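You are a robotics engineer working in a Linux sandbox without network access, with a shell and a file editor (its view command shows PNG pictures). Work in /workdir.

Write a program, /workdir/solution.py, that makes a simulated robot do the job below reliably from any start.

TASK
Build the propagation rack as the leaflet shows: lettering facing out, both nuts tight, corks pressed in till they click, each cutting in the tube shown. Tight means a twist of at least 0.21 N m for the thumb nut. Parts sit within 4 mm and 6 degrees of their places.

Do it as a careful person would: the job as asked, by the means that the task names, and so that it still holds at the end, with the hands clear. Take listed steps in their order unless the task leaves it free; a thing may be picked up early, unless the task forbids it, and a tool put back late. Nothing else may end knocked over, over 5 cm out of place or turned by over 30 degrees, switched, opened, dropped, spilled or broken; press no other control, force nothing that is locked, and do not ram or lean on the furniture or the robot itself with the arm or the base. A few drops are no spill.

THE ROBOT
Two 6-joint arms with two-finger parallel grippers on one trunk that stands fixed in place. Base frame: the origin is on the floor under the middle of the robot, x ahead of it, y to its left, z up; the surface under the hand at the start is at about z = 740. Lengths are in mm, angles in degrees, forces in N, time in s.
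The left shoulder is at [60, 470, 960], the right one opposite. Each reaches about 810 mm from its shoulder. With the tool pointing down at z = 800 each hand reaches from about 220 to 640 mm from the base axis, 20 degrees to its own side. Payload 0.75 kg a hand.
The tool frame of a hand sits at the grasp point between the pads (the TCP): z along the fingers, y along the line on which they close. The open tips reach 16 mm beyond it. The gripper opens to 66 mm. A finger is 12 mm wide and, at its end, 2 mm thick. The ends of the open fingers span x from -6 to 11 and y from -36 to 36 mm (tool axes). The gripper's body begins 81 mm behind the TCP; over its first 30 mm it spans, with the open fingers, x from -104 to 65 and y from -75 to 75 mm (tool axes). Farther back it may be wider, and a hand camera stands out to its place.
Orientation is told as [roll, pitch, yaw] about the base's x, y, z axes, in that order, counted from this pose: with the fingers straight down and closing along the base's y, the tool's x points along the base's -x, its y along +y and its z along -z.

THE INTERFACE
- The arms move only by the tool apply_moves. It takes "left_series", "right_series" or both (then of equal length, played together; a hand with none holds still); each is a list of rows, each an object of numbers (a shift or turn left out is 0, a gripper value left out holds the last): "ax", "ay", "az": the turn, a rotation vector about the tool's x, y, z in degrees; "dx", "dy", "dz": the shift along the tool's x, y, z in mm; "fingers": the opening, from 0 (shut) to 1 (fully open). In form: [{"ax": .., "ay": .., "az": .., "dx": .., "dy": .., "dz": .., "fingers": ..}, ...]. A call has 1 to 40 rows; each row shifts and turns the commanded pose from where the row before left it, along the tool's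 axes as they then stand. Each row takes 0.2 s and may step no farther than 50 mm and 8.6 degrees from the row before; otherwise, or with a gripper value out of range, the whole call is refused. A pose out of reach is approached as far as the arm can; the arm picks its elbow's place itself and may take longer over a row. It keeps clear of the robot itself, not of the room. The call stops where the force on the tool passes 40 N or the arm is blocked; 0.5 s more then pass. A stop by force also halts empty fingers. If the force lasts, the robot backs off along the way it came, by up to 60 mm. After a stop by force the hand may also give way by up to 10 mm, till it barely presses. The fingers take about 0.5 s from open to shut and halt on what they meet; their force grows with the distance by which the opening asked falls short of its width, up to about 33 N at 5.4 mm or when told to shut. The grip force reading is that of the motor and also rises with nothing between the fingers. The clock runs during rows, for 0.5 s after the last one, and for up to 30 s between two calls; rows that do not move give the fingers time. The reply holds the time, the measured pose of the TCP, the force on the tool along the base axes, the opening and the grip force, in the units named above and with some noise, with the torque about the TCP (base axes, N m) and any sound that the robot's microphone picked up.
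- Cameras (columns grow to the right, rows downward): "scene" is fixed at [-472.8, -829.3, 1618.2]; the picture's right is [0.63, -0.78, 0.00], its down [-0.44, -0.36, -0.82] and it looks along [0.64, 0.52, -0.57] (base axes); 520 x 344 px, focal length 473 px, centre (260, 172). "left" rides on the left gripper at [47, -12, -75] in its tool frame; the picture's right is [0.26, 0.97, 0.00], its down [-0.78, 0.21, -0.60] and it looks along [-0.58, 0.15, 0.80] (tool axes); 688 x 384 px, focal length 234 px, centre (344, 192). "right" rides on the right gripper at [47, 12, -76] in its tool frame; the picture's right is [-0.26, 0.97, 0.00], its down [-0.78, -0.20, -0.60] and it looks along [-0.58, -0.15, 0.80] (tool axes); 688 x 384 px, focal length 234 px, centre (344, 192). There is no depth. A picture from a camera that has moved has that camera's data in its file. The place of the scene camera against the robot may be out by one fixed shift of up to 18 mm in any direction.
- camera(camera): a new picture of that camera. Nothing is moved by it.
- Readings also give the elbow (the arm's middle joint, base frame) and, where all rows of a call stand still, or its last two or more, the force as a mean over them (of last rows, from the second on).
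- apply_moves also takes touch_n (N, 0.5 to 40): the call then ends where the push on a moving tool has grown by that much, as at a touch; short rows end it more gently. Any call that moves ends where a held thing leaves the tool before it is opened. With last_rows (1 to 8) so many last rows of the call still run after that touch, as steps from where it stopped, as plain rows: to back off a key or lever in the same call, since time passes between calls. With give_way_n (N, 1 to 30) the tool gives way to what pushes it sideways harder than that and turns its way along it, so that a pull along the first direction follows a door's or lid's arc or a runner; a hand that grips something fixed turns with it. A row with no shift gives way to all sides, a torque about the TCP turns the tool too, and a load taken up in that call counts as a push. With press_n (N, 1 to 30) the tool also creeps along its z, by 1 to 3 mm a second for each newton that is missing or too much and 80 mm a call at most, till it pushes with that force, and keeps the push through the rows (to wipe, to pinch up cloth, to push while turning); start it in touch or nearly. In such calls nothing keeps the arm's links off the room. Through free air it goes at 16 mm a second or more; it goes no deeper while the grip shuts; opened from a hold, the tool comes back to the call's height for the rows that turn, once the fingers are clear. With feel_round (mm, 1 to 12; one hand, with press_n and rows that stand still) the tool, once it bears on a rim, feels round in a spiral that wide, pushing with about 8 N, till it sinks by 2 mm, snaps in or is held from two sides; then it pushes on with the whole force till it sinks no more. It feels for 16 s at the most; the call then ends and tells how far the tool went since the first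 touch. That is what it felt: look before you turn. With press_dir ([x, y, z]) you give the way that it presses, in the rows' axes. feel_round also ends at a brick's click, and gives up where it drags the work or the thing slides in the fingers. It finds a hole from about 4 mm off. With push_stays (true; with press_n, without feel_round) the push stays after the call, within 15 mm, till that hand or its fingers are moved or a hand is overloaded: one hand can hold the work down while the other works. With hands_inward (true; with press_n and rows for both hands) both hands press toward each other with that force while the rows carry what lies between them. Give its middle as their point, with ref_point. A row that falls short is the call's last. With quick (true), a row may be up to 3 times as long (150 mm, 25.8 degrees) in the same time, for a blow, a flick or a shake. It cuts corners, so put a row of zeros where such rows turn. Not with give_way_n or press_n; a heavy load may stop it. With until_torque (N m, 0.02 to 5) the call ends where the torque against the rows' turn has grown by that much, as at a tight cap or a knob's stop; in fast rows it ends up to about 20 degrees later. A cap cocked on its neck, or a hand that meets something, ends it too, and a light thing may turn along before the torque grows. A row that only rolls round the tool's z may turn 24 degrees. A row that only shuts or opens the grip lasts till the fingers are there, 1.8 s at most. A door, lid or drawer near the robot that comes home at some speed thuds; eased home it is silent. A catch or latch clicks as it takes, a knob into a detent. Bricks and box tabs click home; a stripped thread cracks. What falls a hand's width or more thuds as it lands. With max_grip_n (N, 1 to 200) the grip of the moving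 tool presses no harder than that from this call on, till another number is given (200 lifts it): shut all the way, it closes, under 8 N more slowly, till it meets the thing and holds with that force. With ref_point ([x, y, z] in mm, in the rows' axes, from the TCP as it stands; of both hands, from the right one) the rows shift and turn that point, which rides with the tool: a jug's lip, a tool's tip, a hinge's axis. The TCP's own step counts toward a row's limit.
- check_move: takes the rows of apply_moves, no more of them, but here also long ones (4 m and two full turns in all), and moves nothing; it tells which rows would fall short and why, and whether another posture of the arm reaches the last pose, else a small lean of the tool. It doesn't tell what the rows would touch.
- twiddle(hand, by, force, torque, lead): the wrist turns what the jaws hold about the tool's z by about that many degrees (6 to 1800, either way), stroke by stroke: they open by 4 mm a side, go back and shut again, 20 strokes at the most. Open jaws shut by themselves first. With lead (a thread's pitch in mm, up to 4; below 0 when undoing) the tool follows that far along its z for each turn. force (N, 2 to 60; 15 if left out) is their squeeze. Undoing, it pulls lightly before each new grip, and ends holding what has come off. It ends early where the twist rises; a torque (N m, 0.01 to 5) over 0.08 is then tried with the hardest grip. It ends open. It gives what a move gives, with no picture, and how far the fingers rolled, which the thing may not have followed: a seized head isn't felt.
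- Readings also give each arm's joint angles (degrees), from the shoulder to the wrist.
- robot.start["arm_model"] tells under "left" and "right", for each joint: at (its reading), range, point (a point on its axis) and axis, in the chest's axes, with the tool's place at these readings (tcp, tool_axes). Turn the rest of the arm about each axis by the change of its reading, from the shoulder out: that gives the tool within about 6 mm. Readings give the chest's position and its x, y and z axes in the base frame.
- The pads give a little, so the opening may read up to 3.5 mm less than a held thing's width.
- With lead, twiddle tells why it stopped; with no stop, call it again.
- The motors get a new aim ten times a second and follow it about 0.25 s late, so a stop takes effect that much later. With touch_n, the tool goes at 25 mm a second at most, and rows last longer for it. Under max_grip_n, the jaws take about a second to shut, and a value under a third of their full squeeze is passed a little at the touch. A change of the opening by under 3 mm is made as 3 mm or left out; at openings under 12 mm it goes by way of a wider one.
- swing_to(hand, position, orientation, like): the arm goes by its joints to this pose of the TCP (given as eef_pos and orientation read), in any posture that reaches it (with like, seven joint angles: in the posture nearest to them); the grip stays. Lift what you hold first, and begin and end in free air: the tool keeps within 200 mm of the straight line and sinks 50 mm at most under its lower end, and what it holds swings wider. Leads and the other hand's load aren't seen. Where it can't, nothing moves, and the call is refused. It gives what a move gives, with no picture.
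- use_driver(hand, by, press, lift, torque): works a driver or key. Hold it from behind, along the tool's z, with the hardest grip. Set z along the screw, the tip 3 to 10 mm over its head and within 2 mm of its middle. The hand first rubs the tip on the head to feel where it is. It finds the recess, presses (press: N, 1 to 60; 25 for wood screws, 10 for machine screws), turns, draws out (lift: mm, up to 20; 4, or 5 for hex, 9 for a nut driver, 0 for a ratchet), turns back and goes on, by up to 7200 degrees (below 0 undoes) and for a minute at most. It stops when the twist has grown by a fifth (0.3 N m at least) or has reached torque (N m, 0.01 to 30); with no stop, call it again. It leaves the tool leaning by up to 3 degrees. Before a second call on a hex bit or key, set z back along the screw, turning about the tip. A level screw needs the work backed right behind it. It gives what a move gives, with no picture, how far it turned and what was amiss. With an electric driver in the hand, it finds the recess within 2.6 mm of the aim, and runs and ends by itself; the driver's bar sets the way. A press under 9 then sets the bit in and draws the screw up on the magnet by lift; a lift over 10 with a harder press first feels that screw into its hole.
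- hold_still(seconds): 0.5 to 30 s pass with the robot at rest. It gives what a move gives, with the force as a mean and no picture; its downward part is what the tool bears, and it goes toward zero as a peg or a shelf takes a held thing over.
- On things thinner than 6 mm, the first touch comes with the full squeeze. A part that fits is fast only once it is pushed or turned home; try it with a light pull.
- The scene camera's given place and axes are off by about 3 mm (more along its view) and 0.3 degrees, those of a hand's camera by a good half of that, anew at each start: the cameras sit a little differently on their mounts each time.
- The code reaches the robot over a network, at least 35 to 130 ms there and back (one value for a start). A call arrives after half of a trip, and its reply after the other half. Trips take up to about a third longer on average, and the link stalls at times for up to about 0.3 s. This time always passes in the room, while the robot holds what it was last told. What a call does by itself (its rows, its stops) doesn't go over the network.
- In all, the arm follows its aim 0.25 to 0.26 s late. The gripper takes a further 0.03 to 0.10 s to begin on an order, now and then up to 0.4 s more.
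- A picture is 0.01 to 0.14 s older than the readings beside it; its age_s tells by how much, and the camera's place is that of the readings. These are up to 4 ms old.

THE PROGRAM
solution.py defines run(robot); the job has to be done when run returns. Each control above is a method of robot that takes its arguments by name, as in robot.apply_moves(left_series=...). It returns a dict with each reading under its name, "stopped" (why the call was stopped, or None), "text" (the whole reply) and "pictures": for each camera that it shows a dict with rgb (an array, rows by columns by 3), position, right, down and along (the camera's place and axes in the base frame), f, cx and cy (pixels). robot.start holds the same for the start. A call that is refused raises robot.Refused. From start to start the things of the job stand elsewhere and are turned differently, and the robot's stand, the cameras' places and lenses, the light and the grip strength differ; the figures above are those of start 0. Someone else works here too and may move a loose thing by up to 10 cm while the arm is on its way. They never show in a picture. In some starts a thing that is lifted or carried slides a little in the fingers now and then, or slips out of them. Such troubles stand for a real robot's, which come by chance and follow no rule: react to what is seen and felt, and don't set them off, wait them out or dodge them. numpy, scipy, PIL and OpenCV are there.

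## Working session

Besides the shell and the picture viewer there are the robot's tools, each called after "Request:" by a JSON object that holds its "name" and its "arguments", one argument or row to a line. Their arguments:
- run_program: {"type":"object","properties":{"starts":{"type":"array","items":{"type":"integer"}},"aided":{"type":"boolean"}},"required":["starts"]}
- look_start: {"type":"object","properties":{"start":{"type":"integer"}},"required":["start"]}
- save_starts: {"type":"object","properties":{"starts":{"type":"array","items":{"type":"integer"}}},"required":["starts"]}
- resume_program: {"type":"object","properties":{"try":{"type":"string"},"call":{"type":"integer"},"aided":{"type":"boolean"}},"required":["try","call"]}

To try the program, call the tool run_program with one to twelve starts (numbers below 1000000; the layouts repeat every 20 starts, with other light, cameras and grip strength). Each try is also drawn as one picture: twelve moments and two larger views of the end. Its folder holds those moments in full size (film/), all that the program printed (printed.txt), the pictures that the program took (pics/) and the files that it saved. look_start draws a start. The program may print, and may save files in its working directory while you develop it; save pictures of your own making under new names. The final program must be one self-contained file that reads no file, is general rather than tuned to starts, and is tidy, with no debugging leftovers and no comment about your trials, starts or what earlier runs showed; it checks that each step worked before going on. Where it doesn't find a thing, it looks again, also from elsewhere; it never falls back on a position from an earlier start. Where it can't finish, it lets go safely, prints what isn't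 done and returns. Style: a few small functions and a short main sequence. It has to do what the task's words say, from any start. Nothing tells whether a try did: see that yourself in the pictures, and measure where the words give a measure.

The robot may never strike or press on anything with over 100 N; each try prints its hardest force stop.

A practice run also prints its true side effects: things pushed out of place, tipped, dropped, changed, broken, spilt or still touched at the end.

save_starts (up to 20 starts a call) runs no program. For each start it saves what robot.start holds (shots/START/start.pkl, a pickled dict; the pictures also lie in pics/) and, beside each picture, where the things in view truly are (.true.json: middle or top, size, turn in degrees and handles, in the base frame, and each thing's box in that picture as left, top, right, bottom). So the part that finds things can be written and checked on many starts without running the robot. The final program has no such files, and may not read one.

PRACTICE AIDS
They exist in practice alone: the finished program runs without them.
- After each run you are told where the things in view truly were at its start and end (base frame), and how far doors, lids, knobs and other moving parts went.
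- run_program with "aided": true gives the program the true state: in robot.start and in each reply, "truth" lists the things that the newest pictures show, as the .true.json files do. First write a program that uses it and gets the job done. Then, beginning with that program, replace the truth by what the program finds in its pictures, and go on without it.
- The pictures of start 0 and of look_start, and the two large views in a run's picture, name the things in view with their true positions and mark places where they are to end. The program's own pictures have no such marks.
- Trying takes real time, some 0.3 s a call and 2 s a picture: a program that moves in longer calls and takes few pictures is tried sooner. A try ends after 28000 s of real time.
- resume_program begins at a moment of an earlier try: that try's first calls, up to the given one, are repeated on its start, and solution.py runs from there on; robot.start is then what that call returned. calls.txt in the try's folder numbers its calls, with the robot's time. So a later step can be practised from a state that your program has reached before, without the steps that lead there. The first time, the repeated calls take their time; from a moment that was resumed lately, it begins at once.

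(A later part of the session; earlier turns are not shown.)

```bash
cd /workdir; sed -n 1430,1860p solution.py
```

```text
                                         for shot in look_at(world, np.array([x, y, TABLE]), 2, 290)], top=110)
    raise Hopeless("the %s is nowhere to be seen" % missing(world)[0].name)


# ---------------------------------------------------------------- choosing grips

BACK_OFF, LIFT, SLACK = 50, 60, 14     # before a grip and after it; how much wider than the thing the fingers open


class Grips:
    """The ways to hold a shape: the tool's pose in its frame, the width between the pads, and a cost."""

    def __init__(self, shape, turns, force):
        self.shape, self.turns, self.force = shape, spin(2, np.array(turns)), force
        self.poses, self.widths, self.costs = np.zeros((0, 4, 4)), np.zeros(0), np.zeros(0)

    def add(self, at, width, cost, depths, leans=range(-90, 91, 15), sides=(0, 180), lean_cost=0.5):
        """Grips on the point `at`: the pads close along y of that frame, the fingers lean from its -z."""
        for side, lean, depth in itertools.product(sides, leans, depths):
            pose = at @ spin(2, side) @ spin(1, 180 - lean) @ shift(-2, 0, -depth)
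            room = min(self.room(pose @ shift(z=-back), width + SLACK) for back in (0, 12))
            if room > 1 and self.room(pose, width + 4) > -0.5:
                extra = lean_cost * (lean / 45) ** 2 + 0.12 * (depth - depths[0]) + 1.5 * max(4 - room, 0)
                self.poses, self.widths = np.concatenate([self.poses, [pose]]), np.r_[self.widths, width]
                self.costs = np.r_[self.costs, cost + extra]
        return self

    def room(self, pose, width):
        """How far the hand, opened so wide, stays from the shape."""
        spheres = carried(pose, hand_balls(width))
        return (distances(self.shape.solids, spheres[:, :3]).min(1) - spheres[:, 3]).min()


ROUND, ALL_ROUND = range(0, 360, 15), range(-180, 180, 15)
GRIPS = {grips.shape: grips for grips in (
    Grips(PLATE, [0], 200).add(shift(0, 0, 32), 5, 0, [7])
    .add(shift(-27, 0, 31), 5, .5, [7]).add(shift(27, 0, 31), 5, .5, [7])
    .add(shift(-25, 0, 21) @ spin(0, 90), 42, 2, [11, 14], ALL_ROUND, lean_cost=0)
    .add(shift(25, 0, 21) @ spin(0, 90), 42, 2, [11, 14], ALL_ROUND, lean_cost=0),
    Grips(UPRIGHT, [0, 180], 200).add(shift(z=48), 44, 0, [6, 11], range(-120, 121, 15), [0])
    .add(shift(z=48), 16, .2, [6], sides=[90]).add(shift(z=14), 44, 1, [6, 11], ALL_ROUND, [0], 0)
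    .add(shift(z=12), 16, 1, [6], ALL_ROUND, [90], 0),
    Grips(RAIL, [0, 180], 200).add(shift(z=7), 44, 0, [11, 12.5, 14], range(-60, 61, 10), [0], 1),
    Grips(NUT, ROUND, 200).add(shift(z=11.5), 30, 0, [9, 11, 13], range(-90, 91, 10), [0], 2)
    .add(shift(z=11.5), 30, 2, [13], range(120, 241, 15), [0], 0)
    .add(shift(z=3.5), 15, 3, [15], range(105, 256, 15), [0], 0),
    Grips(STOPPER, ROUND, 20).add(shift(z=6), 30, 0, [9, 12], sides=[0], lean_cost=1)
    .add(shift(z=-5), 19, 2, [13], range(105, 256, 15), [0], 0),
    Grips(TUBE, ROUND, 20).add(shift(z=101), 25, 0, [9], sides=[0])
    .add(shift(z=55), 25, 1, [5], range(-120, 121, 15), [0], 0),
    Grips(CUTTING, [0], 8).add(shift(z=156), 6.4, 0, [8, 12, 14.5], range(-105, 106, 15), range(0, 360, 10), 0.3)
    .add(shift(z=161), 6.4, .4, [12, 14.5], range(-105, 106, 15), range(0, 360, 10), 0.3)
    .add(shift(z=105), 6.4, 1, [8, 12, 14.5], range(-135, 136, 15), ROUND, 0)
    .add(shift(z=55), 6.4, 1.5, [8, 14.5], range(-135, 136, 15), ROUND, 0))}


def rate(arm, tools, widths, lift, things, waived=0.0, slack=SLACK):
    """What it costs to come to these tool poses with open fingers, to shut them and to rise again.
    A share of the least room that this needs may be waived."""
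    ways = np.array([tools, shift(z=5) @ tools, tools @ shift(z=-18), tools @ shift(z=-BACK_OFF),
                     shift(z=lift / 2) @ tools, shift(z=lift) @ tools])
    q = arm.solve(ways, min(8 * waived, 6.5))
    cost = strain(q).max(0) + (tilt(tools @ spin(0, 180)) / 90) ** 2 * 0.5
    for width in np.unique(widths):
        some = np.isfinite(cost) & (widths == width)
        for way, (least, weight) in enumerate([(-1, 1), (1, 4), (2, 3), (7, 2), (2, 2), (6, 2)]):
            if some.any():
                gap = gaps(arm.body(q[way, some], min(width + slack * (way > 0), OPENING), load=False), things)
                tightness = 1 / np.maximum(gap, 1) if way else ramp(gap, 1, -1)
                cost[some] += np.where(gap > least - waived * abs(least), weight * tightness, np.inf)
                some &= np.isfinite(cost)
    return cost


RESTS = {NUT: [shift(z=0)], STOPPER: [shift(z=10.3)], RAIL: [shift()],
         UPRIGHT: [shift(z=8) @ spin(1, 90) @ shift(z=-30), shift(z=15)]}     # how a thing may be put down on the table


def front_of(world):
    """Nearer to the robot than this, a thing that slips may fall off the table."""
    return max(world.rack[0].pose[0, 3] - 190, 240)


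def stopovers(shape, in_air, count, front):
    """Random poses that both arms may reach, in the air or on the table."""
    poses = spin(2, RANDOM.uniform(0, 360, count))
    if not in_air:
        poses = poses @ RANDOM.choice(RESTS[shape], count) @ RANDOM.choice(GRIPS[shape].turns, count)
        poses[:, :3, 3] += RANDOM.uniform([front, -220, TABLE], [520, 220, TABLE], (count, 3))
        return poses
    if shape is not TUBE:
        leans = np.degrees(np.arccos(RANDOM.uniform(-1, 1, count)))
        poses = poses @ spin(0, leans) @ spin(2, RANDOM.uniform(0, 360, count))
    poses[:, :3, 3] = RANDOM.uniform([front + 20, -90, 860], [front + 180, 90, 1000], (count, 3))
    return poses @ shift(*-shape.skin.mean(0))


class Hold:
    """A way for an arm to hold a thing; `tool` is the tool's pose in the thing's frame."""

    def __init__(self, arm, tool, width, cost=0.0, slack=SLACK):
        self.arm, self.tool, self.width, self.cost, self.slack = arm, tool, width, cost, slack


def holds_at(world, thing, pose, lift, waived=0.0, slack=SLACK):
    """For each arm and grip, turned about the thing as suits it best: the Hold on a thing at this pose, or None."""
    grips, holds = GRIPS[thing.shape], []
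    tools = (pose @ grips.turns[:, None] @ grips.poses).reshape(-1, 4, 4)
    widths = np.tile(grips.widths, len(grips.turns))
    for arm in world.arms:
        costs = rate(arm, tools, widths, lift, world.but(thing), waived, slack).reshape(len(grips.turns), -1)
        best = zip(grips.turns[costs.argmin(0)] @ grips.poses, grips.widths, costs.min(0) + grips.costs / 2)
        holds += [Hold(arm, tool, width, cost, slack) if cost < np.inf else None for tool, width, cost in best]
    return holds


def holds_at_rest(world, thing):
    """The Holds on a thing where it is; in a narrow place the fingers open less and may brush what is there."""
    for waived, slack in ((0, SLACK), (0.7, 8), (1.3, 5.5)):
        holds = holds_at(world, thing, thing.pose, LIFT, waived, slack)
        if any(holds):
            break
    return holds


def cost_to_take(world, thing, pose):
    return min([hold.cost for hold in holds_at(world, thing, pose, LIFT) if hold], default=np.inf)


def drawn(holds, count, turns):
    """Random picks of these holds, the cheaper ones more often, each turned at random about the thing's axis."""
    chance = np.exp(-np.array([hold.cost for hold in holds]) / 2)
    return [Hold(hold.arm, turn @ hold.tool, hold.width, hold.cost, hold.slack)
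            for hold, turn in zip(RANDOM.choice(holds, count, p=chance / chance.sum()), RANDOM.choice(turns, count))]


def crowding(bodies):
    """What it costs that two hands come so near in a handover; each body is given at its grip and drawn back."""
    gap = min(ball_gaps(bodies[0], bodies[1][0]).min(), ball_gaps(bodies[1], bodies[0][0]).min())
    return 25 / gap if gap > 9 else np.inf


def relays(world, thing, firsts, seconds, in_air):
    """Stopovers where the thing can change from one of the first holds to one of the second, the best first:
    the cost, the first hold, the thing's pose there and the second hold."""
    things, back = world.but(thing), np.array([shift(z=-z) for z in (0, 20, BACK_OFF)])
    pairs = list(zip(drawn(firsts, 700, [shift()]), drawn(seconds, 700, GRIPS[thing.shape].turns)))
    costs = np.array([first.cost + second.cost for first, second in pairs])
    if in_air:
        costs += [crowding([carried(hold.tool @ back, hand_balls(hold.width + SLACK)) for hold in pair])
                  for pair in pairs]
    if np.isinf(costs).all():
        return
    picks = RANDOM.choice(np.flatnonzero(np.isfinite(costs)), 25000)
    poses = stopovers(thing.shape, in_air, len(picks), front_of(world))
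    costs = costs[picks] + 2 * ramp(poses[:, 0, 3] - front_of(world), 90, 0)
    tools = poses @ np.array([[hold.tool for hold in side] for side in zip(*pairs)])[:, picks]
    widths = np.array([[hold.width for hold in side] for side in zip(*pairs)])[:, picks]
    rough = costs + sum(strain(hold.arm.solve(tool)) for hold, tool in zip(pairs[0], tools))
    rough[put(tools, HAND_BALLS[:, :3])[..., 2].min((0, 2)) < TABLE + 22] = np.inf
    top = np.argsort(rough)[:min(500, np.isfinite(rough).sum())]
    if not len(top):
        return
    room = [gaps(carried(shift(z=up) @ poses[top], thing.shape.balls()), things) for up in (10, 40)]
    cost = costs[top] + np.where((room[0] > (29 if in_air else 9)) & (room[1] > 20), 0, np.inf)
    for hold, tool, width in zip(pairs[0], tools, widths):
        cost += rate(hold.arm, tool[top], width[top], 0 if in_air else LIFT, things)
    for total, i in sorted(zip(cost, top))[:min(150, np.isfinite(cost).sum())]:
        pair = pairs[picks[i]]
        bodies = [hold.arm.body(hold.arm.solve(poses[i] @ hold.tool @ back), hold.width + SLACK, load=False)
                  for hold in pair]
        if not in_air or np.isfinite(crowding(bodies)):
            yield total, pair[0], poses[i], pair[1]


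def best_relays(world, thing, firsts, seconds, count=1):
    ways = []
    for giver, taker, in_air in itertools.product(world.arms, world.arms, (False, True)):
        sides = [[hold for hold in holds if hold and hold.arm is arm]
                 for arm, holds in ((giver, firsts), (taker, seconds))]
        if all(sides) and (giver is not taker if in_air else thing.shape in RESTS):
            ways += itertools.islice(relays(world, thing, *sides, in_air), count)
    return sorted(ways, key=lambda way: way[0])


def middle_holds(world, thing, lasts):
    """Holds from which the thing can be changed to one of the last ones."""
    grips = GRIPS[thing.shape]
    holds = [Hold(arm, tool, width) for arm in world.arms for tool, width in zip(grips.poses, grips.widths)]
    ways = best_relays(world, thing, holds, lasts, 150)
    return [Hold(hold.arm, hold.tool, hold.width, cost) for cost, hold, _, _ in ways]


def goal_for_hold(world, thing, goal, lift):
    """The goal, turned as suits the hand that holds the thing, and the cost of that.
    A grip is never quite as planned, so a little less room will do."""
    arm, poses = thing.arm, goal @ GRIPS[thing.shape].turns
    tools = poses @ inv(thing.grip)
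    costs = rate(arm, tools, np.full(len(poses), thing.width), lift, world.but(thing), 0.45)
    for i in np.argsort(costs)[:np.isfinite(costs).sum()]:
        if route(arm, arm.reach(shift(z=lift) @ tools[i]), world.but()):
            return poses[i], costs[i]
    return goal, np.inf


def plan(world, thing, goal, lift, regrip=False):
    """How to get a thing to its goal: the first hold and, if it has to change, the stopover and second hold."""
    if thing.arm:
        firsts = [Hold(thing.arm, inv(thing.grip), thing.width)]
        cost, first = np.inf if regrip else goal_for_hold(world, thing, goal, lift)[1] / 4, firsts[0]
    if not thing.arm or cost > 6:
        lasts = holds_at(world, thing, goal, lift)
    if not thing.arm:
        firsts = holds_at_rest(world, thing)
        cost, first = min(((a.cost + b.cost, a) for a, b in zip(firsts, lasts) if a and b),
                          key=lambda way: way[0], default=(np.inf, None))
    ways = best_relays(world, thing, firsts, lasts) if cost > 6 else []
    if cost > 12 and not ways:
        ways = best_relays(world, thing, firsts, middle_holds(world, thing, lasts))
    if ways and ways[0][0] + 1 < cost:
        return ways[0][1:]
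    if cost == np.inf:
        raise Trouble("no grip brings the %s to its place" % thing.name)
    return first, None, None


# ---------------------------------------------------------------- taking and putting

SLIPS = np.array([*spin(1, np.array([0, 18, -18, 36, -36, 54, -54])), shift(z=9), shift(z=18),
                  *[shift(x) for x in (9, -9, 18, -18)]])     # how a thing may swing or slide between the pads


class Lost(Trouble):
    """A thing is not where it was thought to be."""

    def __init__(self, thing):
        super().__init__("the %s is not where it was" % thing.name)
        self.thing = thing


def confirm(world, thing, shots):
    """Corrects a thing's pose from new pictures, of which the last one has to show it."""
    expected, tries = thing.pose, []
    plumb = [(squared(expected, thing.shape), 0.8)] if thing.shape in (NUT, STOPPER) and 2 < tilt(expected) < 20 else []
    for thing.pose, loose in plumb + [(expected, 0.8), (expected, 2.0)]:
        match = fit_together(world, shots[-1].arm, [([thing], *play_of(thing.shape, thing.pose, loose))], shots)[0]
        tries.append((min(match, evidence(world, thing, shots[-1:]) + 0.1), thing.pose))
        if tries[-1][0] > CLEARLY:
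            break
    match, thing.pose = max(tries, key=lambda found: found[0])
    if match < 0:
        thing.pose = expected
        raise Lost(thing)


def holding(arm, width):
    return max(width - 5, 1.2) < arm.width < width + 3 and arm.squeeze > 2


def check_hold(thing):
    if not holding(thing.arm, thing.width):
        raise Lost(thing)


def take(world, thing, hold):
    """Takes a thing from where it rests, or from the other hand."""
    arm, giver = hold.arm, thing.arm
    if not giver:
        park(world, arm.other)
    ready = hold.tool @ shift(z=-BACK_OFF)
    shots = view(world, arm, thing.points(), [(thing.pose @ ready @ arm.mount)[:3, 3]])
    if giver:
        see_in_hand(world, thing, [Shot(giver), *shots])
    arm.open_to(hold.width + hold.slack)
    go(world, arm, thing.pose @ ready)
    shots.append(Shot(arm))
    confirm(world, thing, shots)
    tool, by_the_leaf = thing.pose @ hold.tool, thing.shape is CUTTING and hold.tool[2, 3] > STALK[0, 2]
    roll = roll_of(thing, shots) if by_the_leaf else 0
    if thing.shape is CUTTING:      # a finger that comes down on it would crush it
        Approach(arm, tool, tool[:3, 2]).through(32, 22, 16, 12, 9, 6, 4, 2, 0, force=5.5)
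    else:
        Approach(arm, tool, tool[:3, 2]).through(32, 20, 10, 4, 0)
    arm.shut(GRIPS[thing.shape].force)
    miss = step_between(tool, arm.tool())
    if not holding(arm, hold.width):
        back_off(arm, hold.width)
        raise Lost(thing)
    old_width, arm.held, thing.arm, thing.width = thing.width, thing, arm, hold.width
    thing.grip = shift(-miss[0], 0, -miss[2]) @ inv(hold.tool) @ spin(2, roll)
    if giver:
        giver.held = None
        back_off(giver, old_width)
        park(world, giver)
    else:
        arm.glide(shift(z=LIFT) @ arm.tool(), 5)
    check_hold(thing)


def back_off(arm, width):
    arm.open_to(width + SLACK)
    arm.glide(arm.tool() @ shift(z=-BACK_OFF))


def let_go(thing, rest=None):
    arm, thing.rest = thing.arm, thing.pose if rest is None else rest
    thing.arm = arm.held = None
    back_off(arm, thing.width)


def see_in_hand(world, thing, shots, plays=()):
    """Measures how the thing sits between the fingers, along with these plays; gives their matches."""
    check_hold(thing)
    pads = thing.arm.tool() @ shift(2, 0, 8)
    plays = [*plays, ([thing], pads, [1.5, 1, 1.5, .7, 2, .7])]
    matches = fit_together(world, thing.arm, plays, shots)
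    poses = list(pads @ SLIPS @ inv(pads) @ thing.pose) + [flipped(thing.pose, 30)] * (thing.shape is UPRIGHT)
    for pose in poses:
        slid = Fit(thing.shape, pose, shots, [4, 1, 4, 1, 8, 1], world.but(thing), pads)
        if slid.match - ENOUGH[thing.shape] > max(matches[-1] + (0.05 if pose is poses[0] else 0.1), 0):
            thing.pose = slid.pose
            matches = fit_together(world, thing.arm, plays, shots)
        if matches[-1] > {UPRIGHT: 0.3, PLATE: 0.2, STOPPER: -0.05}.get(thing.shape, 0.08):
            break
    slip = step_between(pads, thing.pose @ inv(poses[0]) @ pads)
    if norm(slip[:3]) > 8 or norm(slip[3:]) > 14:
        raise Trouble("the %s has slid in the fingers" % thing.name)
    thing.pose = by_band(world, thing, thing.pose, shots)
    return matches


def put_down(world, thing, pose):
    arm = thing.arm
    park(world, arm.other)
    go(world, arm, shift(z=30) @ pose @ inv(thing.grip))
    see_in_hand(world, thing, [Shot(arm)])
    Approach(arm, pose @ inv(thing.grip), -Z).through(16, 8, 3, -2)
    let_go(thing)


def lay_aside(world, thing):
    """Puts a thing down on a free spot of the table, as flat as it can; a tube stays upright."""
    count, tips = 3000, put(inv(thing.grip), [0, 0, 19])
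    poses = stopovers(thing.shape, True, count, front_of(world) + 40)
    poses[:, 1, 3] += RANDOM.uniform(-330, 330, count)
    poses[:, 2, 3] += TABLE + 1 - put(poses, np.vstack([thing.shape.skin, tips]))[..., 2].min(1)
    cost = rate(thing.arm, poses @ inv(thing.grip), np.full(count, thing.width), LIFT, world.but(thing))
    room = gaps(carried(shift(z=12) @ poses, thing.shape.balls()), world.but(thing))
    put_down(world, thing, poses[(cost + put(poses, thing.shape.skin)[..., 2].mean(1) + 99 * (room < 10)).argmin()])


def rake_starts(thing):
    """Where the fingertips may be set down: behind a thing or in the rail's holes, with x away from the thing."""
    shape = thing.shape
    middle = thing.pose @ (shift(z=100) @ spin(1, 90) if shape is CUTTING else shift(*shape.skin.mean(0)))
    for side in (90, -90) if shape in (CUTTING, RAIL) else range(0, 360, 30):
        behind = frame([*middle[:2, 3], TABLE], Z, middle[:3, 0]) @ spin(2, side)
        edge = put(inv(behind) @ thing.pose, shape.skin)[:, 0].max()
        yield behind @ shift({CUTTING: 17, RAIL: -4}.get(shape, edge + 7))


def rakes(world, thing, opening):
    """The ways to draw a lying thing along: their cost, the arm, the tool's path and where the thing ends."""
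    things, skews = world.but(thing), {RAIL: range(-60, 61, 20), PLATE: (0, 40, -40), UPRIGHT: (0, 40, -40)}
    for start, skew, length in itertools.product(rake_starts(thing), skews.get(thing.shape, [0]), (60, 85, 110, 150)):
        way = (start @ spin(2, 180 + skew))[:3, 0]
        moves = np.array([shift(*part * way) for part in np.linspace(0, length, 9)])
        ends = shift(*-10 * way) @ moves[2:] @ thing.pose
        if (ends[-1, 0, 3] < min(front_of(world), thing.pose[0, 3])
                or gaps(carried(shift(z=5) @ ends, thing.shape.balls()), things).min() < -1):
            continue
        cost = cost_to_take(world, thing, ends[-1]) + (length + abs(skew)) / 500
        for arm, lean in itertools.product(world.arms, (0, 25, 35, 42, 49, 56)):
            tools = moves @ start @ spin(1, 180 - lean * np.linspace(1, 0.5, 9)) @ shift(-7, 0, -17)
            if thing.shape is RAIL or gaps(carried(shift(z=2) @ tools[0], hand_balls(opening)), [thing]) > 0:
                effort = rate(arm, shift(z=2) @ tools, np.full(9, opening - SLACK), 0, things, 1.0).max() / 4
                yield cost + effort, arm, tools, ends[-1]


def rake(world, thing):
    """Draws a lying thing with the fingertips to where it is easier to get at, if there is need."""
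    now, opening = cost_to_take(world, thing, thing.pose), {CUTTING: 50, RAIL: 56}.get(thing.shape, 20)
    needed = now > 4 if thing.shape in (CUTTING, RAIL) else not any(holds_at_rest(world, thing))
    ways = rakes(world, thing, opening) if needed else ()
    cost, arm, tools, end = min(ways, key=lambda way: way[0], default=[np.inf] * 4)
    if cost < now:
        park(world, arm.other)
        arm.open_to(opening)
        go(world, arm, tools[0] @ shift(z=-BACK_OFF))
        confirm(world, thing, [Shot(arm)])
        way = Approach(arm, tools[0], tools[0, :3, 2], (7, 0, 17))
        way.through(32, 22, 15, 9, 4, 0, -3)
        arm.move(arm.rows_along([way.aim_for(*shift(z=-3) @ pair) for pair in zip(tools[1:], tools)]) + [{}])
        arm.glide(arm.tool() @ shift(z=-BACK_OFF))
        thing.pose = end
        raise Lost(thing)


def fetch(world, thing, goal, lift, regrip):
    """Gets the thing into a hand that can bring it to the goal; with `regrip`, by another grip than it has."""
    if thing.arm:
        park(world, thing.arm.other)
    elif thing.points()[:, 2].mean() < TABLE + 16:
        rake(world, thing)
    for turn in range(4):
        first, stop, second = plan(world, thing, goal, lift, regrip and turn == 0)
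        if not thing.arm:
            take(world, thing, first)
        if second is None:
            return
        if put(stop, thing.shape.skin)[:, 2].min() < TABLE + 5:
            put_down(world, thing, stop)
        else:
            go(world, thing.arm, stop @ first.tool)
            check_hold(thing)
            take(world, thing, second)
    raise Trouble("no grip brings the %s to its place" % thing.name)


# ---------------------------------------------------------------- putting the parts in their places

ABOVE = 20     # a part is lined up this far above its hole


class Seat:
    """The place of a part: its hosts, its offset on the first of them, and how far above that it enters holes."""

    def __init__(self, part, base, hosts, offset, entries):
        self.part, self.base, self.hosts, self.offset, self.entries = part, base, hosts, offset, entries
        self.clicks = self.doubts = self.failures = 0
```

```bash
cd /workdir; sed -n 1860,2224p solution.py
```

```text
    def goal(self):
        if self.part.shape is RAIL:
            a, b = [put(upright.pose, [0, 0, 60]) for upright in self.hosts]
            return frame((a + b) / 2, Z, b - a)
        return frame(put(self.hosts[0].pose, self.offset), Z, self.base.pose[:3, 0])

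    def plays(self, rack, loose=1.0):
        """What may have moved since it was last seen: the rack as a whole, and a host on it."""
        rail = [part for part in rack if part.shape is RAIL]
        return [(rack, rack[0].pose, [1.5, 1.5, 1, .15, .15, .5])] + [
            ([host], host.pose, loose * np.array([.5, .5, .3, .4, .4, .5 * (host.shape is UPRIGHT) + .1]))
            for host in rail + self.hosts if host is not rack[0]]

    def miss(self):
        """How the part's pose differs from the goal."""
        steps = [step_between(goal, self.part.pose) for goal in self.goal() @ GRIPS[self.part.shape].turns]
        return min(steps, key=lambda step: abs(step[5]))

    def filled(self):
        """Whether the part is in its place; a nut moves down its stud, and a cutting leans in its tube."""
        limits = {NUT: (6, 6, 10, 10, 10, 180), CUTTING: (18, 18, 8, 11, 11, 40), TUBE: (4, 4, 4, 5, 5, 180),
                  STOPPER: (4, 4, 4, 8, 8, 180)}.get(self.part.shape, (3.5, 3.5, 3.5, 5, 5, 5))
        return self.part.pose is not None and (abs(self.miss()) < limits).all()


def see_on_rack(world, seat, arm, shots, fast=False):
    """Corrects the poses of the rack and of a part on it; a part that is fast to the rack need not show itself."""
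    part, loose = seat.part, 0.3 if fast else 1
    own = ((part.pose @ shift(z=118), [.7, .7, 1, 2.5, 2.5, 3]) if part.shape is CUTTING
           else (part.pose, [.5 * loose, .5 * loose, .7, .5 * loose, .5 * loose, .5]))
    matches = fit_together(world, arm, seat.plays(world.rack, loose) + [([part], *own)], shots)
    part.pose = by_band(world, part, part.pose, shots)
    if (max(matches) if fast else matches[-1]) < 0 or not seat.filled():
        raise Lost(part)


def swept(part, goal, height):
    """The spheres that the arm fills while it lowers the part from this height, lets go and backs off."""
    tool = goal @ inv(part.grip)
    way = np.array([shift(z=height) @ tool, shift(z=height / 2) @ tool, tool, tool @ shift(z=-BACK_OFF)])
    return np.vstack(part.arm.body(part.arm.reach(way), OPENING))


def line_up(world, seat):
    """Holds the part over its place and measures both with both cameras; gives the goal."""
    part, arm, height = seat.part, seat.part.arm, seat.entries[0] + ABOVE
    goal, cost = goal_for_hold(world, part, seat.goal(), height)
    if cost == np.inf:
        raise Trouble("this grip does not bring the %s to its place" % part.name)
    turn, tip = inv(seat.goal()) @ goal, part.shape.skin[:, 2].min()
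    go(world, arm, shift(z=height) @ goal @ inv(part.grip))
    shots, path = [Shot(arm)], swept(part, goal, height)
    for _ in range(2):
        for x in STUDS if part.shape is RAIL else (0, 0):
            points = put(goal, np.vstack([ring(10, tip + height + up, 6, x) for up in (-ABOVE, 5)]))
            shots += view(world, arm.other, points, [shot.eye for shot in shots], path)
        matches = see_in_hand(world, part, shots, seat.plays(world.rack))
        if evidence(world, part, shots[1:]) > (CLEARLY if part.shape is CUTTING else 0):
            break
    if max(matches[:-1]) < CLEARLY / 2 - 0.08 * seat.doubts:
        seat.doubts += 1
        raise Lost(world.rack[0])
    if part.shape is CUTTING and tilt(pose := by_leaf(part.pose, shots, 15, 0.25)) > 90:
        part.pose = pose
        raise Trouble("the %s is upside down" % part.name)
    goal = seat.goal() @ turn
    cost = rate(arm, np.array([goal @ inv(part.grip)]), np.array([part.width]), height, world.but(part), 0.9)
    if cost == np.inf or ball_gaps(swept(part, goal, height), arm.other.body(arm.other.q)) < BERTH - 6:
        raise Trouble("the %s sits askew in the fingers" % part.name)
    return goal


def grope(way, depth, patience):
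    """Goes down to this distance from the goal with a light touch, feeling about where the part catches."""
    lowest, stalls = way.left(), 0
    while lowest > depth and stalls < (patience if lowest > 2.5 else 2):
        way.step(lowest - 4 - stalls / 2, 0.5 if stalls else 0.25, True, 0.2 * stalls)
        lowest, stalls = (way.left(), 0) if way.left() < lowest - 1.2 else (lowest, stalls + 1)
    return way.left()


def has_entered(world, seat):
    """Whether the pictures show the tip of a long part in its hole: it may have swung aside in the fingers."""
    part = seat.part
    shots = [Shot(part.arm), Shot(part.arm.other)]
    matches = see_in_hand(world, part, shots, seat.plays(world.rack))
    return matches[-1] > -0.05 and norm(seat.miss()[:2]) < 8


def insert(world, seat, goal):
    """Lowers the part into its holes."""
    part = seat.part
    tip, breadth = put(part.grip, [0, 0, part.shape.skin[:, 2].min()]), max(np.ptp(part.shape.skin[:, 0]) / 2, 15)
    way = Approach(part.arm, goal @ inv(part.grip), -Z, tip, breadth)
    for entry in seat.entries:
        if not way.through(*np.arange(way.left() - 12, entry + 26, -12), *np.add(entry, [19, 13, 8, 5, 2.5])):
            raise Trouble("something is in the way of the %s" % part.name)
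        if entry > 30 and not (grope(way, entry - 11, 14) < entry - 9 and has_entered(world, seat)):
            raise Trouble("the %s misses its hole" % part.name)
    if part.shape is NUT:
        start_thread(world, way, part)
    elif grope(way, -1, 14) > (10 if part.shape is TUBE else min(entry - 4, 4.5)):     # a tube slides home by itself
        raise Trouble("the %s does not go down" % part.name)


def install(world, seat):
    """Fetches the part, puts it in its place and looks whether it stays there."""
    part, height = seat.part, seat.entries[0] + ABOVE
    fetch(world, part, seat.goal(), height, regrip=seat.failures % 5 == 4)
    arm, seat.clicks = part.arm, world.clicks()
    goal = line_up(world, seat)
    try:
        insert(world, seat, goal)
    except Trouble:
        arm.glide(shift(z=height - (part.pose - goal)[2, 3]) @ arm.tool(), 5)
        raise
    world.rack.append(part)
    let_go(part, seat.goal() @ spin(2, heading(inv(seat.goal())[:3, :3] @ part.pose[:3, 0])))
    shots = [Shot(arm.other), Shot(arm)]
    see_on_rack(world, seat, arm, shots)


# ---------------------------------------------------------------- tightening a nut

PITCH, ARC_STEP, LEAST_BEND = 1.0, 4, 42     # a straighter elbow cannot hold its height well enough
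TIGHT = 0.27     # N m of twist on top of what a freely running nut takes


def arcs(world, arm, nut, tool):
    """The stretches of a clockwise way round the nut, begun at this tool pose, that the arm can follow."""
    axis = frame(nut.pose[:3, 3], Z)
    tools = axis @ spin(2, -np.arange(0, 720, ARC_STEP)) @ inv(axis) @ tool
    q = arm.solve(tools, -4) + 0 * arm.solve(shift(z=ABOVE) @ tools)
    good = (q[:, 2] > LEAST_BEND) & (abs(np.diff(q[:, 5], prepend=q[0, 5])) < 30)
    if good.any():
        good[good] = gaps(arm.body(q[good], 44, load=False), world.but(nut)) > 2
    return [tools[stretch] for stretch in ndimage.find_objects(ndimage.label(good)[0])]


def best_arc(world, arms, nut):
    """The arm and its longest stroke for which the hand leans least."""
    head, found = frame(put(nut.pose, [0, 0, 11.5]), Z), []
    for lean in (0, 12, -12, 20, -20, 28, -28, 36, -36):
        tool = head @ spin(1, 180 - lean) @ shift(-1, 0, -11)
        found += [(arm, tools) for arm in arms for tools in arcs(world, arm, nut, tool)]
        best = max(found, key=lambda way: len(way[1]) - 3 * np.nanmean(strain(way[0].solve(way[1]))), default=None)
        if best and len(best[1]) * ARC_STEP > 110 - abs(lean):
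            return best
    raise Trouble("there is no room to turn the nut")


def turn_along(way, tools, start, end):
    """Follows a part of the arc, bearing down so that the loose upright stays in its socket; gives the twist."""
    arm, down = way.arm, shift(z=-4 - tilt(tools[0] @ spin(0, 180)) / 4)
    stops = np.linspace(start, end, int(np.ceil((end - start) / 1.5)) + 1).round().astype(int)[1:]
    path = [way.aim_for(down @ tools[i], down @ tools[max(i - 5, 0)]) for i in stops]
    reply = arm.move(arm.rows_along(path) + [{}])
    twist = np.dot(reply[arm.side + "_torque"], arm.read_pose[:3, 2]) / arm.tool()[2, 2]
    return twist


def start_thread(world, way, nut):
    """Sets the nut on the tip of its stud and gives it a first turn."""
    if not -2.5 < grope(way, 0.3, 4) < 2.5:
        raise Trouble("the nut misses its stud")
    with contextlib.suppress(Trouble):     # it stays there: once turned, it would lift the upright with it
        park(world, nut.arm.other)
        for tools in arcs(world, nut.arm, nut, way.goal)[:1]:
            if np.allclose(tools[0], way.goal):
                turn_along(way, tools, 0, min(len(tools) - 1, 40))


def stroke(way, tools, twists, free):
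    """Turns the nut along the arc, the more gently the more it resists; tells whether it is tight."""
    at = 0
    while at < len(tools) - 1 and way.arm.width > 27.3:
        rises = np.array(twists[-5:] or [0]) - np.median(twists[:12] or [0])
        if rises[-2:].mean() > TIGHT or rises.min() > TIGHT - 0.07:
            return True
        count = 20 if free else 1 if rises[-1] > 0.09 else 4
        start, at = at, min(at + count, len(tools) - 1)
        twists.append(turn_along(way, tools, start, at))
    return False


def tighten(world, seat):
    nut, twists = seat.part, []
    arm = best_arc(world, world.arms, nut)[0]
    park(world, arm.other)
    arm.open_to(30 + SLACK)
    for _ in range(50):
        tools, expected = best_arc(world, [arm], nut)[1], nut.pose[:3, 3]
        go(world, arm, shift(z=ABOVE) @ tools[0])
        see_on_rack(world, seat, arm, [Shot(arm)], True)
        tools = shift(*nut.pose[:3, 3] - expected) @ tools
        height = put(inv(seat.hosts[0].pose), nut.pose[:3, 3])[2] - 72
        way = Approach(arm, tools[0], -Z, (0, 0, 11))
        way.through(12, 6, 2, 0)
        arm.shut(200)
        if not 26 < arm.width < 32:
            back_off(arm, 30)
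            raise Lost(nut)
        tight = stroke(way, tools, twists, height > 3.2 * PITCH)
        arm.open_to(30 + SLACK)
        arm.glide(shift(z=ABOVE) @ arm.tool())
        nut.pose = shift(z=-PITCH * len(tools) * ARC_STEP / 360 * (height > 0)) @ nut.pose
        if tight:
            return
    raise Trouble("the nut does not get tight")


# ---------------------------------------------------------------- pressing a cork home

TIPS_APART = 19


def press_home(world, seat):
    """Presses on the cork's head with both fingertips till it clicks."""
    cork = seat.part
    tips = np.array([spin(2, yaw) @ spin(1, 180 - lean) @ shift(-6 if lean else -2, 0, -17)
                     for yaw in ROUND for lean in (0, 10, 20, 30, 40)])
    tools = shift(*put(cork.pose, [0, 0, 12])) @ tips
    widths, leans = np.full(len(tips), TIPS_APART - SLACK), tilt(tips @ spin(0, 180))
    costs = [rate(arm, tools, widths, ABOVE, world.but(cork)) + leans / 15 for arm in world.arms]
    side, best = np.unravel_index(np.argmin(costs), np.shape(costs))
    arm = world.arms[side]
    park(world, arm.other)
    go(world, arm, shift(z=30) @ tools[best])
    arm.open_to(OPENING)
    see_on_rack(world, seat, arm, [Shot(arm)])
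    arm.open_to(TIPS_APART)
    tool = shift(*put(cork.pose, [0, 0, 12])) @ tips[best]
    way = Approach(arm, tool, -Z, (2, 0, 17))
    if way.through(18, 11, 6, 3, 0):
        way.push(35, lambda: world.clicks() > seat.clicks)
    arm.glide(shift(z=30) @ tool)
    if world.clicks() == seat.clicks:
        raise Trouble("the cork does not click")


# ---------------------------------------------------------------- the job

PARTS = [("base", BASE, 1), ("parts tray", PARTS_TRAY, 1), ("plant tray", PLANT_TRAY, 1), ("name plate", PLATE, 1),
         ("upright", UPRIGHT, 2), ("rail", RAIL, 1), ("thumb nut", NUT, 2), ("tube", TUBE, 4), ("cork", STOPPER, 4),
         *[(name, CUTTING, 1) for name in LEAVES]]


def survey(world):
    """Calibrates the arms and finds every thing."""
    shots = look_round(world)
    world.add("leaflet", LEAFLET, leaflet_pose(calibrate(world.arms, shots)))
    for name, shape, count in PARTS:
        for _ in range(count):
            world.add(name, shape)
    world.rack = world.of(BASE)
    found = find_missing(world, shots)
    level(world, shots)
    find_all(world, found)


def steps_of_leaflet(world):
    """All seats, in the leaflet's order.  Within a step, the arm that brings the parts begins at its far end."""
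    base, plate, rail = world.of(BASE) + world.of(PLATE) + world.of(RAIL)
    way = -1 if base.pose[1, 0] > 0 else 1      # through the base's holes from the robot's left to its right
    uprights, nuts, tubes, corks = [sorted(world.of(shape), key=lambda part: -part.pose[1, 3])
                                    for shape in (UPRIGHT, NUT, TUBE, STOPPER)]
    return ([Seat(plate, base, [base], (0, -36, -16), [16])]
            + [Seat(upright, base, [base], (x, 12, 0), [15]) for upright, x in zip(uprights, STUDS[::way])][::-1]
            + [Seat(rail, base, uprights, None, [22])]
            + [Seat(nut, base, [upright], (0, 0, 78), [4]) for nut, upright in zip(nuts, uprights)]
            + [Seat(tube, base, [base], (x, 12, -15), [87, 15]) for tube, x in zip(tubes, SOCKETS[::way])]
            + [Seat(cork, base, [tube], (0, 0, 111), [10.3]) for cork, tube in zip(corks, tubes)][::-1]
            + [Seat(cutting, base, [cork], (0, 0, -106), [118, 7])
               for cutting, cork in zip(world.of(CUTTING)[::way], corks)])


def next_seat(world, to_do):
    """Within a step the order is free: a part that is hard to get at waits till the others have made room."""
    step, costs = [seat for seat in to_do if seat.part.shape is to_do[0].part.shape], []
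    for seat in step:
        costs.append(cost_to_take(world, seat.part, seat.part.pose))
        if costs[-1] < 4:
            break
    return step[np.argmin(costs)]


def get_clear(world):
    """After trouble: notes what has fallen from a hand, and draws both hands back from whatever they are near."""
    fallen = []
    for arm in world.arms:
        thing = arm.held
        if thing and not holding(arm, thing.width):
            thing.rest, thing.arm, arm.held = shift(z=TABLE - thing.points()[:, 2].min()) @ thing.pose, None, None
            fallen.append(thing)
        arm.settle(arm.q)
        if (room_for(arm, arm.q, world.but(*fallen)) < [15 if arm.held else 4, 4 - BERTH]).any():
            if not arm.held:
                arm.open_to(arm.width + SLACK / 2)
            arm.glide((shift(z=30) @ arm.tool() if arm.held else arm.tool() @ shift(z=-30)), 4)
    return fallen


def recover(world, seat, trouble):
    """Finds again what was moved or dropped."""
    for thing in {*get_clear(world), trouble.thing if isinstance(trouble, Lost) else seat.part}:
        if thing.pose is not None and not thing.arm:
            look_closer(world, thing)
    find_all(world, [])
    if seat.part in world.rack:
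        world.rack.remove(seat.part)
    if not seat.part.arm and seat.filled():
        world.rack.append(seat.part)


def build(world, seat):
    if seat.part not in world.rack:
        install(world, seat)
    if seat.part.shape is NUT:
        tighten(world, seat)
    if seat.part.shape is STOPPER and world.clicks() == seat.clicks:
        press_home(world, seat)


def work_through(world, to_do):
    """Fills the seats one by one; after trouble it looks what has happened and tries again."""
    seat, trouble = to_do[0], None
    while to_do:
        try:
            if trouble:
                recover(world, seat, trouble)
            if not (trouble and (seat.part.arm or seat.part in world.rack)):
                seat = next_seat(world, to_do)
            build(world, seat)
            to_do.remove(seat)
            trouble = None
        except (Trouble, world.robot.Refused, LookupError, ValueError) as error:
            trouble, seat.failures = error, seat.failures + 1
            if seat.failures == 19:
                raise


def clear_hands(world):
    """Lays down what a hand still holds and parks both arms."""
    get_clear(world)
    for arm in world.arms:
        if arm.held:
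            lay_aside(world, arm.held)
    for arm in world.arms:
        park(world, arm)


def run(robot):
    world, to_do = World(robot), None
    try:
        survey(world)
        to_do = steps_of_leaflet(world)
        work_through(world, to_do)
    except Exception as trouble:
        left = ", ".join(seat.part.name for seat in to_do) if to_do else "all steps"
        print("Stopped, as %s. Not done: %s." % (trouble, left))
    try:
        clear_hands(world)
    except Exception as trouble:
        print("The hands are not clear: %s." % trouble)
```

```bash
cd /workdir; sed -n 60,330p solution.py
```

```text
    return np.r_[change[:3, 3], Rotation.from_matrix(change[:3, :3]).as_rotvec(degrees=True)]


def adjoint(pose):
    """The matrix that turns a small step in this frame into the same motion as seen from outside it."""
    turn = pose[:3, :3]
    return np.block([[turn, np.radians(np.cross(pose[:3, 3], turn.T)).T], [0 * turn, turn]])


def put(pose, points):
    """Points given in a frame, as seen from outside it."""
    return np.asarray(points, float) @ np.swapaxes(pose[..., :3, :3], -1, -2) + (
        pose[:3, 3] if pose.ndim == 2 else pose[..., None, :3, 3])


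def unit(vectors):
    return vectors / np.maximum(norm(vectors, axis=-1, keepdims=True), 1e-9)


def frame(origin, z_axis, x_hint=X):
    """The pose at origin with this z axis and its x axis as near to x_hint as can be."""
    z = unit(np.asarray(z_axis, float))
    y = unit(np.cross(z, np.asarray(x_hint) + [1e-4, 2e-4, 3e-4]))
    pose = shift(*origin)
    pose[:3, :3] = np.c_[np.cross(y, z), y, z]
    return pose


def tilt(pose):
    """How far the z axis leans from straight up."""
    return np.degrees(np.arccos(np.clip(pose[..., 2, 2], -1, 1)))


def heading(vector):
    return np.degrees(np.arctan2(vector[..., 1], vector[..., 0]))


def pointing(at, yaw=0.0, lean=0.0, roll=0.0):
    """A tool pose: the fingers point down and lean by `lean` toward the heading `yaw`."""
    return shift(*at) @ spin(2, yaw) @ spin(1, 180 - lean) @ spin(0, roll)


# ---------------------------------------------------------------- solids

def corners(*ranges):
    return np.array(list(itertools.product(*ranges)), float)


def ring(radius, z, count=12, x=0.0, y=0.0):
    angle = np.arange(count) * 2 * np.pi / count
    return np.c_[x + radius * np.cos(angle), y + radius * np.sin(angle), np.full(count, z)]


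def hull(points):
    """A convex solid as its face planes (outward normal, offset)."""
    return np.unique(ConvexHull(points).equations.round(4), axis=0)


def plane_heights(solids, points):
    planes = np.vstack(solids)
    return points @ planes[:, :3].T + planes[:, 3], np.cumsum([0] + [len(s) for s in solids[:-1]])


def distances(solids, points):
    """From each point to each solid; too small near corners, negative inside."""
    heights, firsts = plane_heights(solids, points)
    return np.maximum.reduceat(heights, firsts, -1)


def hidden(solids, eye, points, grow=0.0):
    """Which points lie behind or in one of the solids, grown by so much."""
    heights, firsts = plane_heights(solids, np.vstack([eye, points]))
    near, far = heights[0] - grow, heights[1:] - grow
    cut = near / np.where(abs(near - far) < 1e-9, 1e-9, near - far)
    enter = np.where(near > 0, np.where(far > 0, 2, cut), 0)
    leave = np.where((near <= 0) & (far > 0), cut, 1)
    return (np.maximum.reduceat(enter, firsts, 1) < np.minimum.reduceat(leave, firsts, 1)).any(1)


def placed(solids, pose):
    back = inv(pose)
    return [planes @ back for planes in solids]


def balls(start, end, count):
    """A row of spheres (x, y, z, radius)."""
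    return np.linspace(start, end, count)


def carried(poses, spheres):
    centres = put(poses, spheres[:, :3])
    return np.concatenate([centres, np.broadcast_to(spheres[:, 3:], centres.shape[:-1] + (1,))], -1)


def ball_gaps(some, others):
    """The least gap from each set of spheres to the other spheres."""
    apart = cdist(some[..., :3].reshape(-1, 3), others[:, :3]) - others[:, 3]
    return (apart.min(1).reshape(some.shape[:-1]) - some[..., 3]).min(-1)


# One finger, with y counted from its pad; then the rest of the hand; both in tool axes.
FINGER_SOLIDS = [
    hull(np.vstack([corners((-3, 7), (0, 2), (17,)), corners((19,), (6, 21), (-40,)),
                    corners((-31,), (9, 24), (-55,)), corners((20,), (8, 24), (-60,))])),
    hull(np.vstack([ring(9, y, 8, 19.5, -51.5) for y in (7, 25)])[:, [0, 2, 1]]),
    hull(corners((-24, 21), (9, 24), (-81, -58)))]
HAND_SOLIDS = [hull(corners((-22, 22), (-75, 75), (-106, -83))), hull(corners((-25, 30), (-24, 24), (-200, -106))),
               hull(corners((-112, -62), (-22, 22), (-136, -96)))]
FINGER_BALLS = np.vstack([
    [[-1.5, 1, 15.5, 1.5], [2, 1, 15.5, 1.5], [5.5, 1, 15.5, 1.5]],
    *[np.c_[x, y, z, r] for z, y, r, low, high in [
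        ([11.5] * 3, [2.2] * 3, [2.2] * 3, -3, 6), ([6] * 3, [3.2] * 3, [3] * 3, -4.5, 6.5),
        ([-1] * 3, [4.5] * 3, [4] * 3, -6, 7), ([-10] * 3, [6.5] * 3, [5] * 3, -9, 8),
        ([-21] * 3, [9] * 3, [6.5] * 3, -12, 9), ([-35] * 3, [12] * 3, [8] * 3, -16, 11),
        ([-52] * 3, [16] * 3, [11] * 3, -21, 18)] for x in [np.linspace(low, high, 3)]],
    balls((-12, 17, -71, 14), (10, 17, -71, 14), 2)])
HAND_BALLS = np.vstack([
    balls((-10, -62, -95, 16), (-10, 62, -95, 16), 7), balls((10, -62, -95, 16), (10, 62, -95, 16), 7),
    np.c_[corners((-96,), (-11, 11), (-110,)), [15] * 2], np.c_[corners((-76,), (-11, 11), (-122,)), [15] * 2],
    [[-102, 0, -122, 18], [-48, 0, -130, 18], [51, -12, -79, 15], [51, 12, -79, 15]],
    balls((0, 0, -130, 33), (0, 0, -205, 38), 3)])


def hand_solids(width):
    finger = placed(FINGER_SOLIDS, shift(y=width / 2))
    return finger + [planes * [1, -1, 1, 1] for planes in finger] + HAND_SOLIDS


def hand_balls(width):
    finger = FINGER_BALLS + [0, width / 2, 0, 0]
    return np.vstack([finger, finger * [1, -1, 1, 1], HAND_BALLS])


# ---------------------------------------------------------------- models of the things

class Shape:
    """A rigid model: convex solids, and points along its edges to be looked for in pictures."""

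    def __init__(self):
        self.solids, self.rods = [], []
        self.edges = np.zeros((0, 4, 3))    # point, step to the next one, normals of its faces (one at a hole)
        self.tones = np.zeros(0, int)
        self.skin = np.zeros((0, 3))

    def edge(self, points, steps, normals, others, tone):
        self.edges = np.vstack([self.edges, np.stack(np.broadcast_arrays(points, steps, normals, others), 1)])
        self.tones = np.r_[self.tones, [tone] * len(points)]

    def line(self, start, end, normal, other, tone):
        count = int(np.sqrt(norm(end - start)) * 1.4 + 0.31)
        step = (end - start) / count
        self.edge(start + np.outer(np.arange(count) + 0.5, step), step, normal, other, tone)

    def block(self, xs, ys, zs, tone):
        self.solids.append(hull(corners(xs, ys, zs)))
        grid = [np.linspace(low, high, int((high - low) / 12) + 2) for low, high in (xs, ys, zs)]
        self.skin = np.vstack([self.skin, corners(*grid)])
        limits, axes = np.array([xs, ys, zs], float), np.eye(3)
        for axis, a, b in itertools.product(range(3), (0, 1), (0, 1)):
            i, j = (axis + 1) % 3, (axis + 2) % 3
            ends = limits[i, a] * axes[i] + limits[j, b] * axes[j] + np.outer(limits[axis], axes[axis])
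            self.line(*ends, (2 * a - 1) * axes[i], (2 * b - 1) * axes[j], tone)
        return self

    def circle(self, radius, z, x, y, face, side, tone):
        count = int(radius * 0.8 + 10.13)
        out = ring(1, 0, count)
        self.edge(ring(radius, z, count, x, y), np.cross(Z, out) * radius * 2 * np.pi / count,
                  face * Z, out * side, tone)

    def rod(self, start, end, radius, tone):
        """The two sides of something round, which shift with the viewpoint."""
        self.rods.append((frame(start, np.subtract(end, start)), norm(np.subtract(end, start)), radius, tone))
        return self

    def drum(self, radius, zs, tone):
        self.solids.append(hull(np.vstack([ring(radius, z) for z in zs])))
        levels = np.linspace(*zs, int((zs[1] - zs[0]) / 8) + 2)
        self.skin = np.vstack([self.skin] + [ring(radius, z, 8) for z in levels])
        self.rod(zs[0] * Z, zs[1] * Z, radius, tone)
        for z, face in zip(zs, (-1, 1)):
            self.circle(radius, z, 0, 0, face, 1, tone)
        return self

    def lump(self, points):
        """A solid without edges to look for."""
        self.solids.append(hull(points))
        self.skin = np.vstack([self.skin, points])
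        return self

    def bores(self, radius, z, xs=(0,), y=0, face=1):
        for x in xs:
            self.circle(radius, z, x, y, face, 0, self.tones[0])
        return self

    def recess(self, length, width, z, xs=(0,), y=0):
        for x in xs:
            rim = corners((x - length / 2, x + length / 2), (y - width / 2, y + width / 2), (z,))[[0, 2, 3, 1, 0]]
            for start, end in zip(rim, rim[1:]):
                self.line(start, end, Z, 0 * Z, self.tones[0])
        return self

    def balls(self):
        return np.c_[self.skin, np.zeros(len(self.skin))]

    def outline(self, eye):
        """The edges that face the eye: points, steps, the way out (0 if there is none), tones."""
        points, steps, first, second = np.swapaxes(self.edges, 0, 1)
        sight = unit(eye - points)
        facing = np.stack([(first * sight).sum(1), (second * sight).sum(1)])
        shown = facing.max(0) > 0.08
        out = np.where(second.any(1)[:, None], (first + second) * (facing.min(0) < 0)[:, None], np.cross(Z, steps))
        parts = [(points[shown], steps[shown], out[shown], self.tones[shown])]
        for pose, length, radius, tone in self.rods:
            count, aside = int(np.sqrt(length) * 1.4 + 0.31), put(inv(pose), eye)[:2]
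            for side in (-1, 1) if norm(aside) > 1.2 * radius else ():
                out = (pose @ spin(2, heading(aside) + side * np.degrees(np.arccos(radius / norm(aside)))))[:3, 0]
                step = np.tile(pose[:3, 2] * length / count, (count, 1))
                parts.append((pose[:3, 3] + radius * out + step.cumsum(0) - step / 2, step,
                              np.tile(out, (count, 1)), np.full(count, tone)))
        return [np.concatenate(column) for column in zip(*parts)]


GREY, PINE, WALNUT, BRASS, CORK, STEM, BLACK, GLASS, SHADE, GREEN, PINK, WHITE, PURPLE = range(13)
SOCKETS, STUDS, SLOTS = (-90, -30, 30, 90), (-145, 145), (-84, -28, 28, 84)

# The base's origin is in its top face, with x along it and y toward its back; the trays stand alike.
BASE = (Shape().block((-170, 170), (-50, 50), (-25.5, 0), GREY).bores(13.2, 0, SOCKETS, 12)
        .recess(16.7, 28.6, 0, STUDS, 12).recess(81.4, 6, 0, y=-36))
RAIL = (Shape().block((-164.8, 164.8), (-21.9, 21.9), (0.9, 11.9), WALNUT)
        .bores(13.6, 12, SOCKETS).bores(3.85, 12, STUDS))
PLATE = Shape().block((-39.7, 39.7), (-2.4, 2.4), (0, 42), BLACK)
UPRIGHT = (Shape().block((-7.9, 7.9), (-21.7, 21.7), (0, 60), WALNUT)
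           .block((-7.8, 7.8), (-13.7, 13.7), (-15, 0), WALNUT).drum(2.85, (60, 81.8), BRASS))
NUT = Shape().drum(14.8, (7, 16), BRASS).drum(7.5, (0, 7), BRASS).bores(2.9, 16).bores(2.9, 0, face=-1)
STOPPER = Shape().drum(14.9, (0.3, 12), CORK).drum(9.2, (-10, 0.3), CORK).bores(7.3, 12).bores(4, -10, face=-1)
TUBE, BAND = Shape().drum(12.4, (0, 110), GLASS), 95     # a pale band runs round it at that height
CUTTING = (Shape().drum(3.2, (2, 167), STEM).drum(3.7, (134, 141), BRASS)
           .rod((0, 5, 141.5), (0, 18, 149.5), 1.6, STEM).rod((0, 18, 149.5), (0, 30, 159.5), 1.5, STEM)
           .lump(np.vstack([corners((-2, 2), (3, 6), (140,)), corners((-2, 2), (28, 32), (160,)), [(0, 16, 152)]]))
           .lump(np.array([(0, 28, 158), (-15, 34, 169), (15, 34, 169), (-22, 45, 179), (22, 45, 179), (0, 48, 186),
                           (-14, 62, 189), (14, 62, 189), (0, 52, 178), (0, 76, 196)])))
STALK = np.linspace((0, 9, 143.3), (0, 28, 157.3), 6)     # of the leaf, which stands off toward y
LEAF = np.array([(0, 36, 172), (-9, 42, 180), (9, 42, 180), (0, 48, 184), (-8, 55, 189), (8, 55, 189), (0, 62, 191)])
PARTS_TRAY = (Shape().block((-110, 110), (-110, 110), (0, 8.7), PINE).block((-100, 100), (55, 105), (8.7, 24.7), PINE)
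              .block((-50, 50), (-90, -70), (8.7, 21.7), PINE))
PLANT_TRAY = (Shape().block((-115, 115), (-100, 100), (0, 8.3), PINE).block((-110, 110), (-80, -40), (8.3, 43.3), PINE)
              .block((-110, 110), (8, 32), (8.3, 63.3), PINE).bores(13.5, 43.3, SLOTS, -60).bores(4.5, 63.3, SLOTS, 20))
LEAFLET = Shape().lump(corners((-225, 225), (0, 330), (-4, 1)))     # x along its foot, z out of its face
PLATFORM = Shape().lump(corners((-260, 177), (-620, 620), (773, 836)))     # of the robot; it overhangs the table
PLATFORM.line(*corners((177,), (-450, 450), (773,)), X, -Z, BLACK)
PLATFORM.line(*corners((177,), (-450, 450), (836,)), X, Z, BLACK)
FAR_SIDE = Shape().lump(corners((660, 1100), (-900, 900), (600, 840)))     # of the table, where other things may lie


# ---------------------------------------------------------------- the arms

UPPER_ARM, FOREARM, HAND_LENGTH = np.array([59.55, 0, 300]), 300.0, 199.7
JOINT_LOW = np.array([-170, -95, 30, -168, 10, -170])     # the elbow and the wrist stay bent
JOINT_HIGH = np.array([170, 68, 165, 168, 122, 170])
JOINT_SPARE = np.array([4.5, 2, 7, 6.5, 3.5, 4.5])     # from there to the joints' very ends
UPPER_BALLS = np.vstack([balls((0, 0, 0, 70), (0, 0, 300, 42), 6), [[60, 0, 300, 42]]])
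FORE_BALLS = balls((0, 0, 60, 34), (0, 0, 270, 38), 6)
OPENING, CAMERA_PLACE = 66.0, (47.2, -12.5, -75.4)     # the left camera; the right one mirrors it


def link_poses(q):
    """Upper arm, forearm and tool, seen from the shoulder."""
    upper = spin(2, q[..., 0]) @ spin(1, q[..., 1])
    fore = upper @ shift(*UPPER_ARM) @ spin(1, q[..., 2])
    wrist = fore @ shift(z=FOREARM) @ spin(2, q[..., 3]) @ spin(1, q[..., 4])
```

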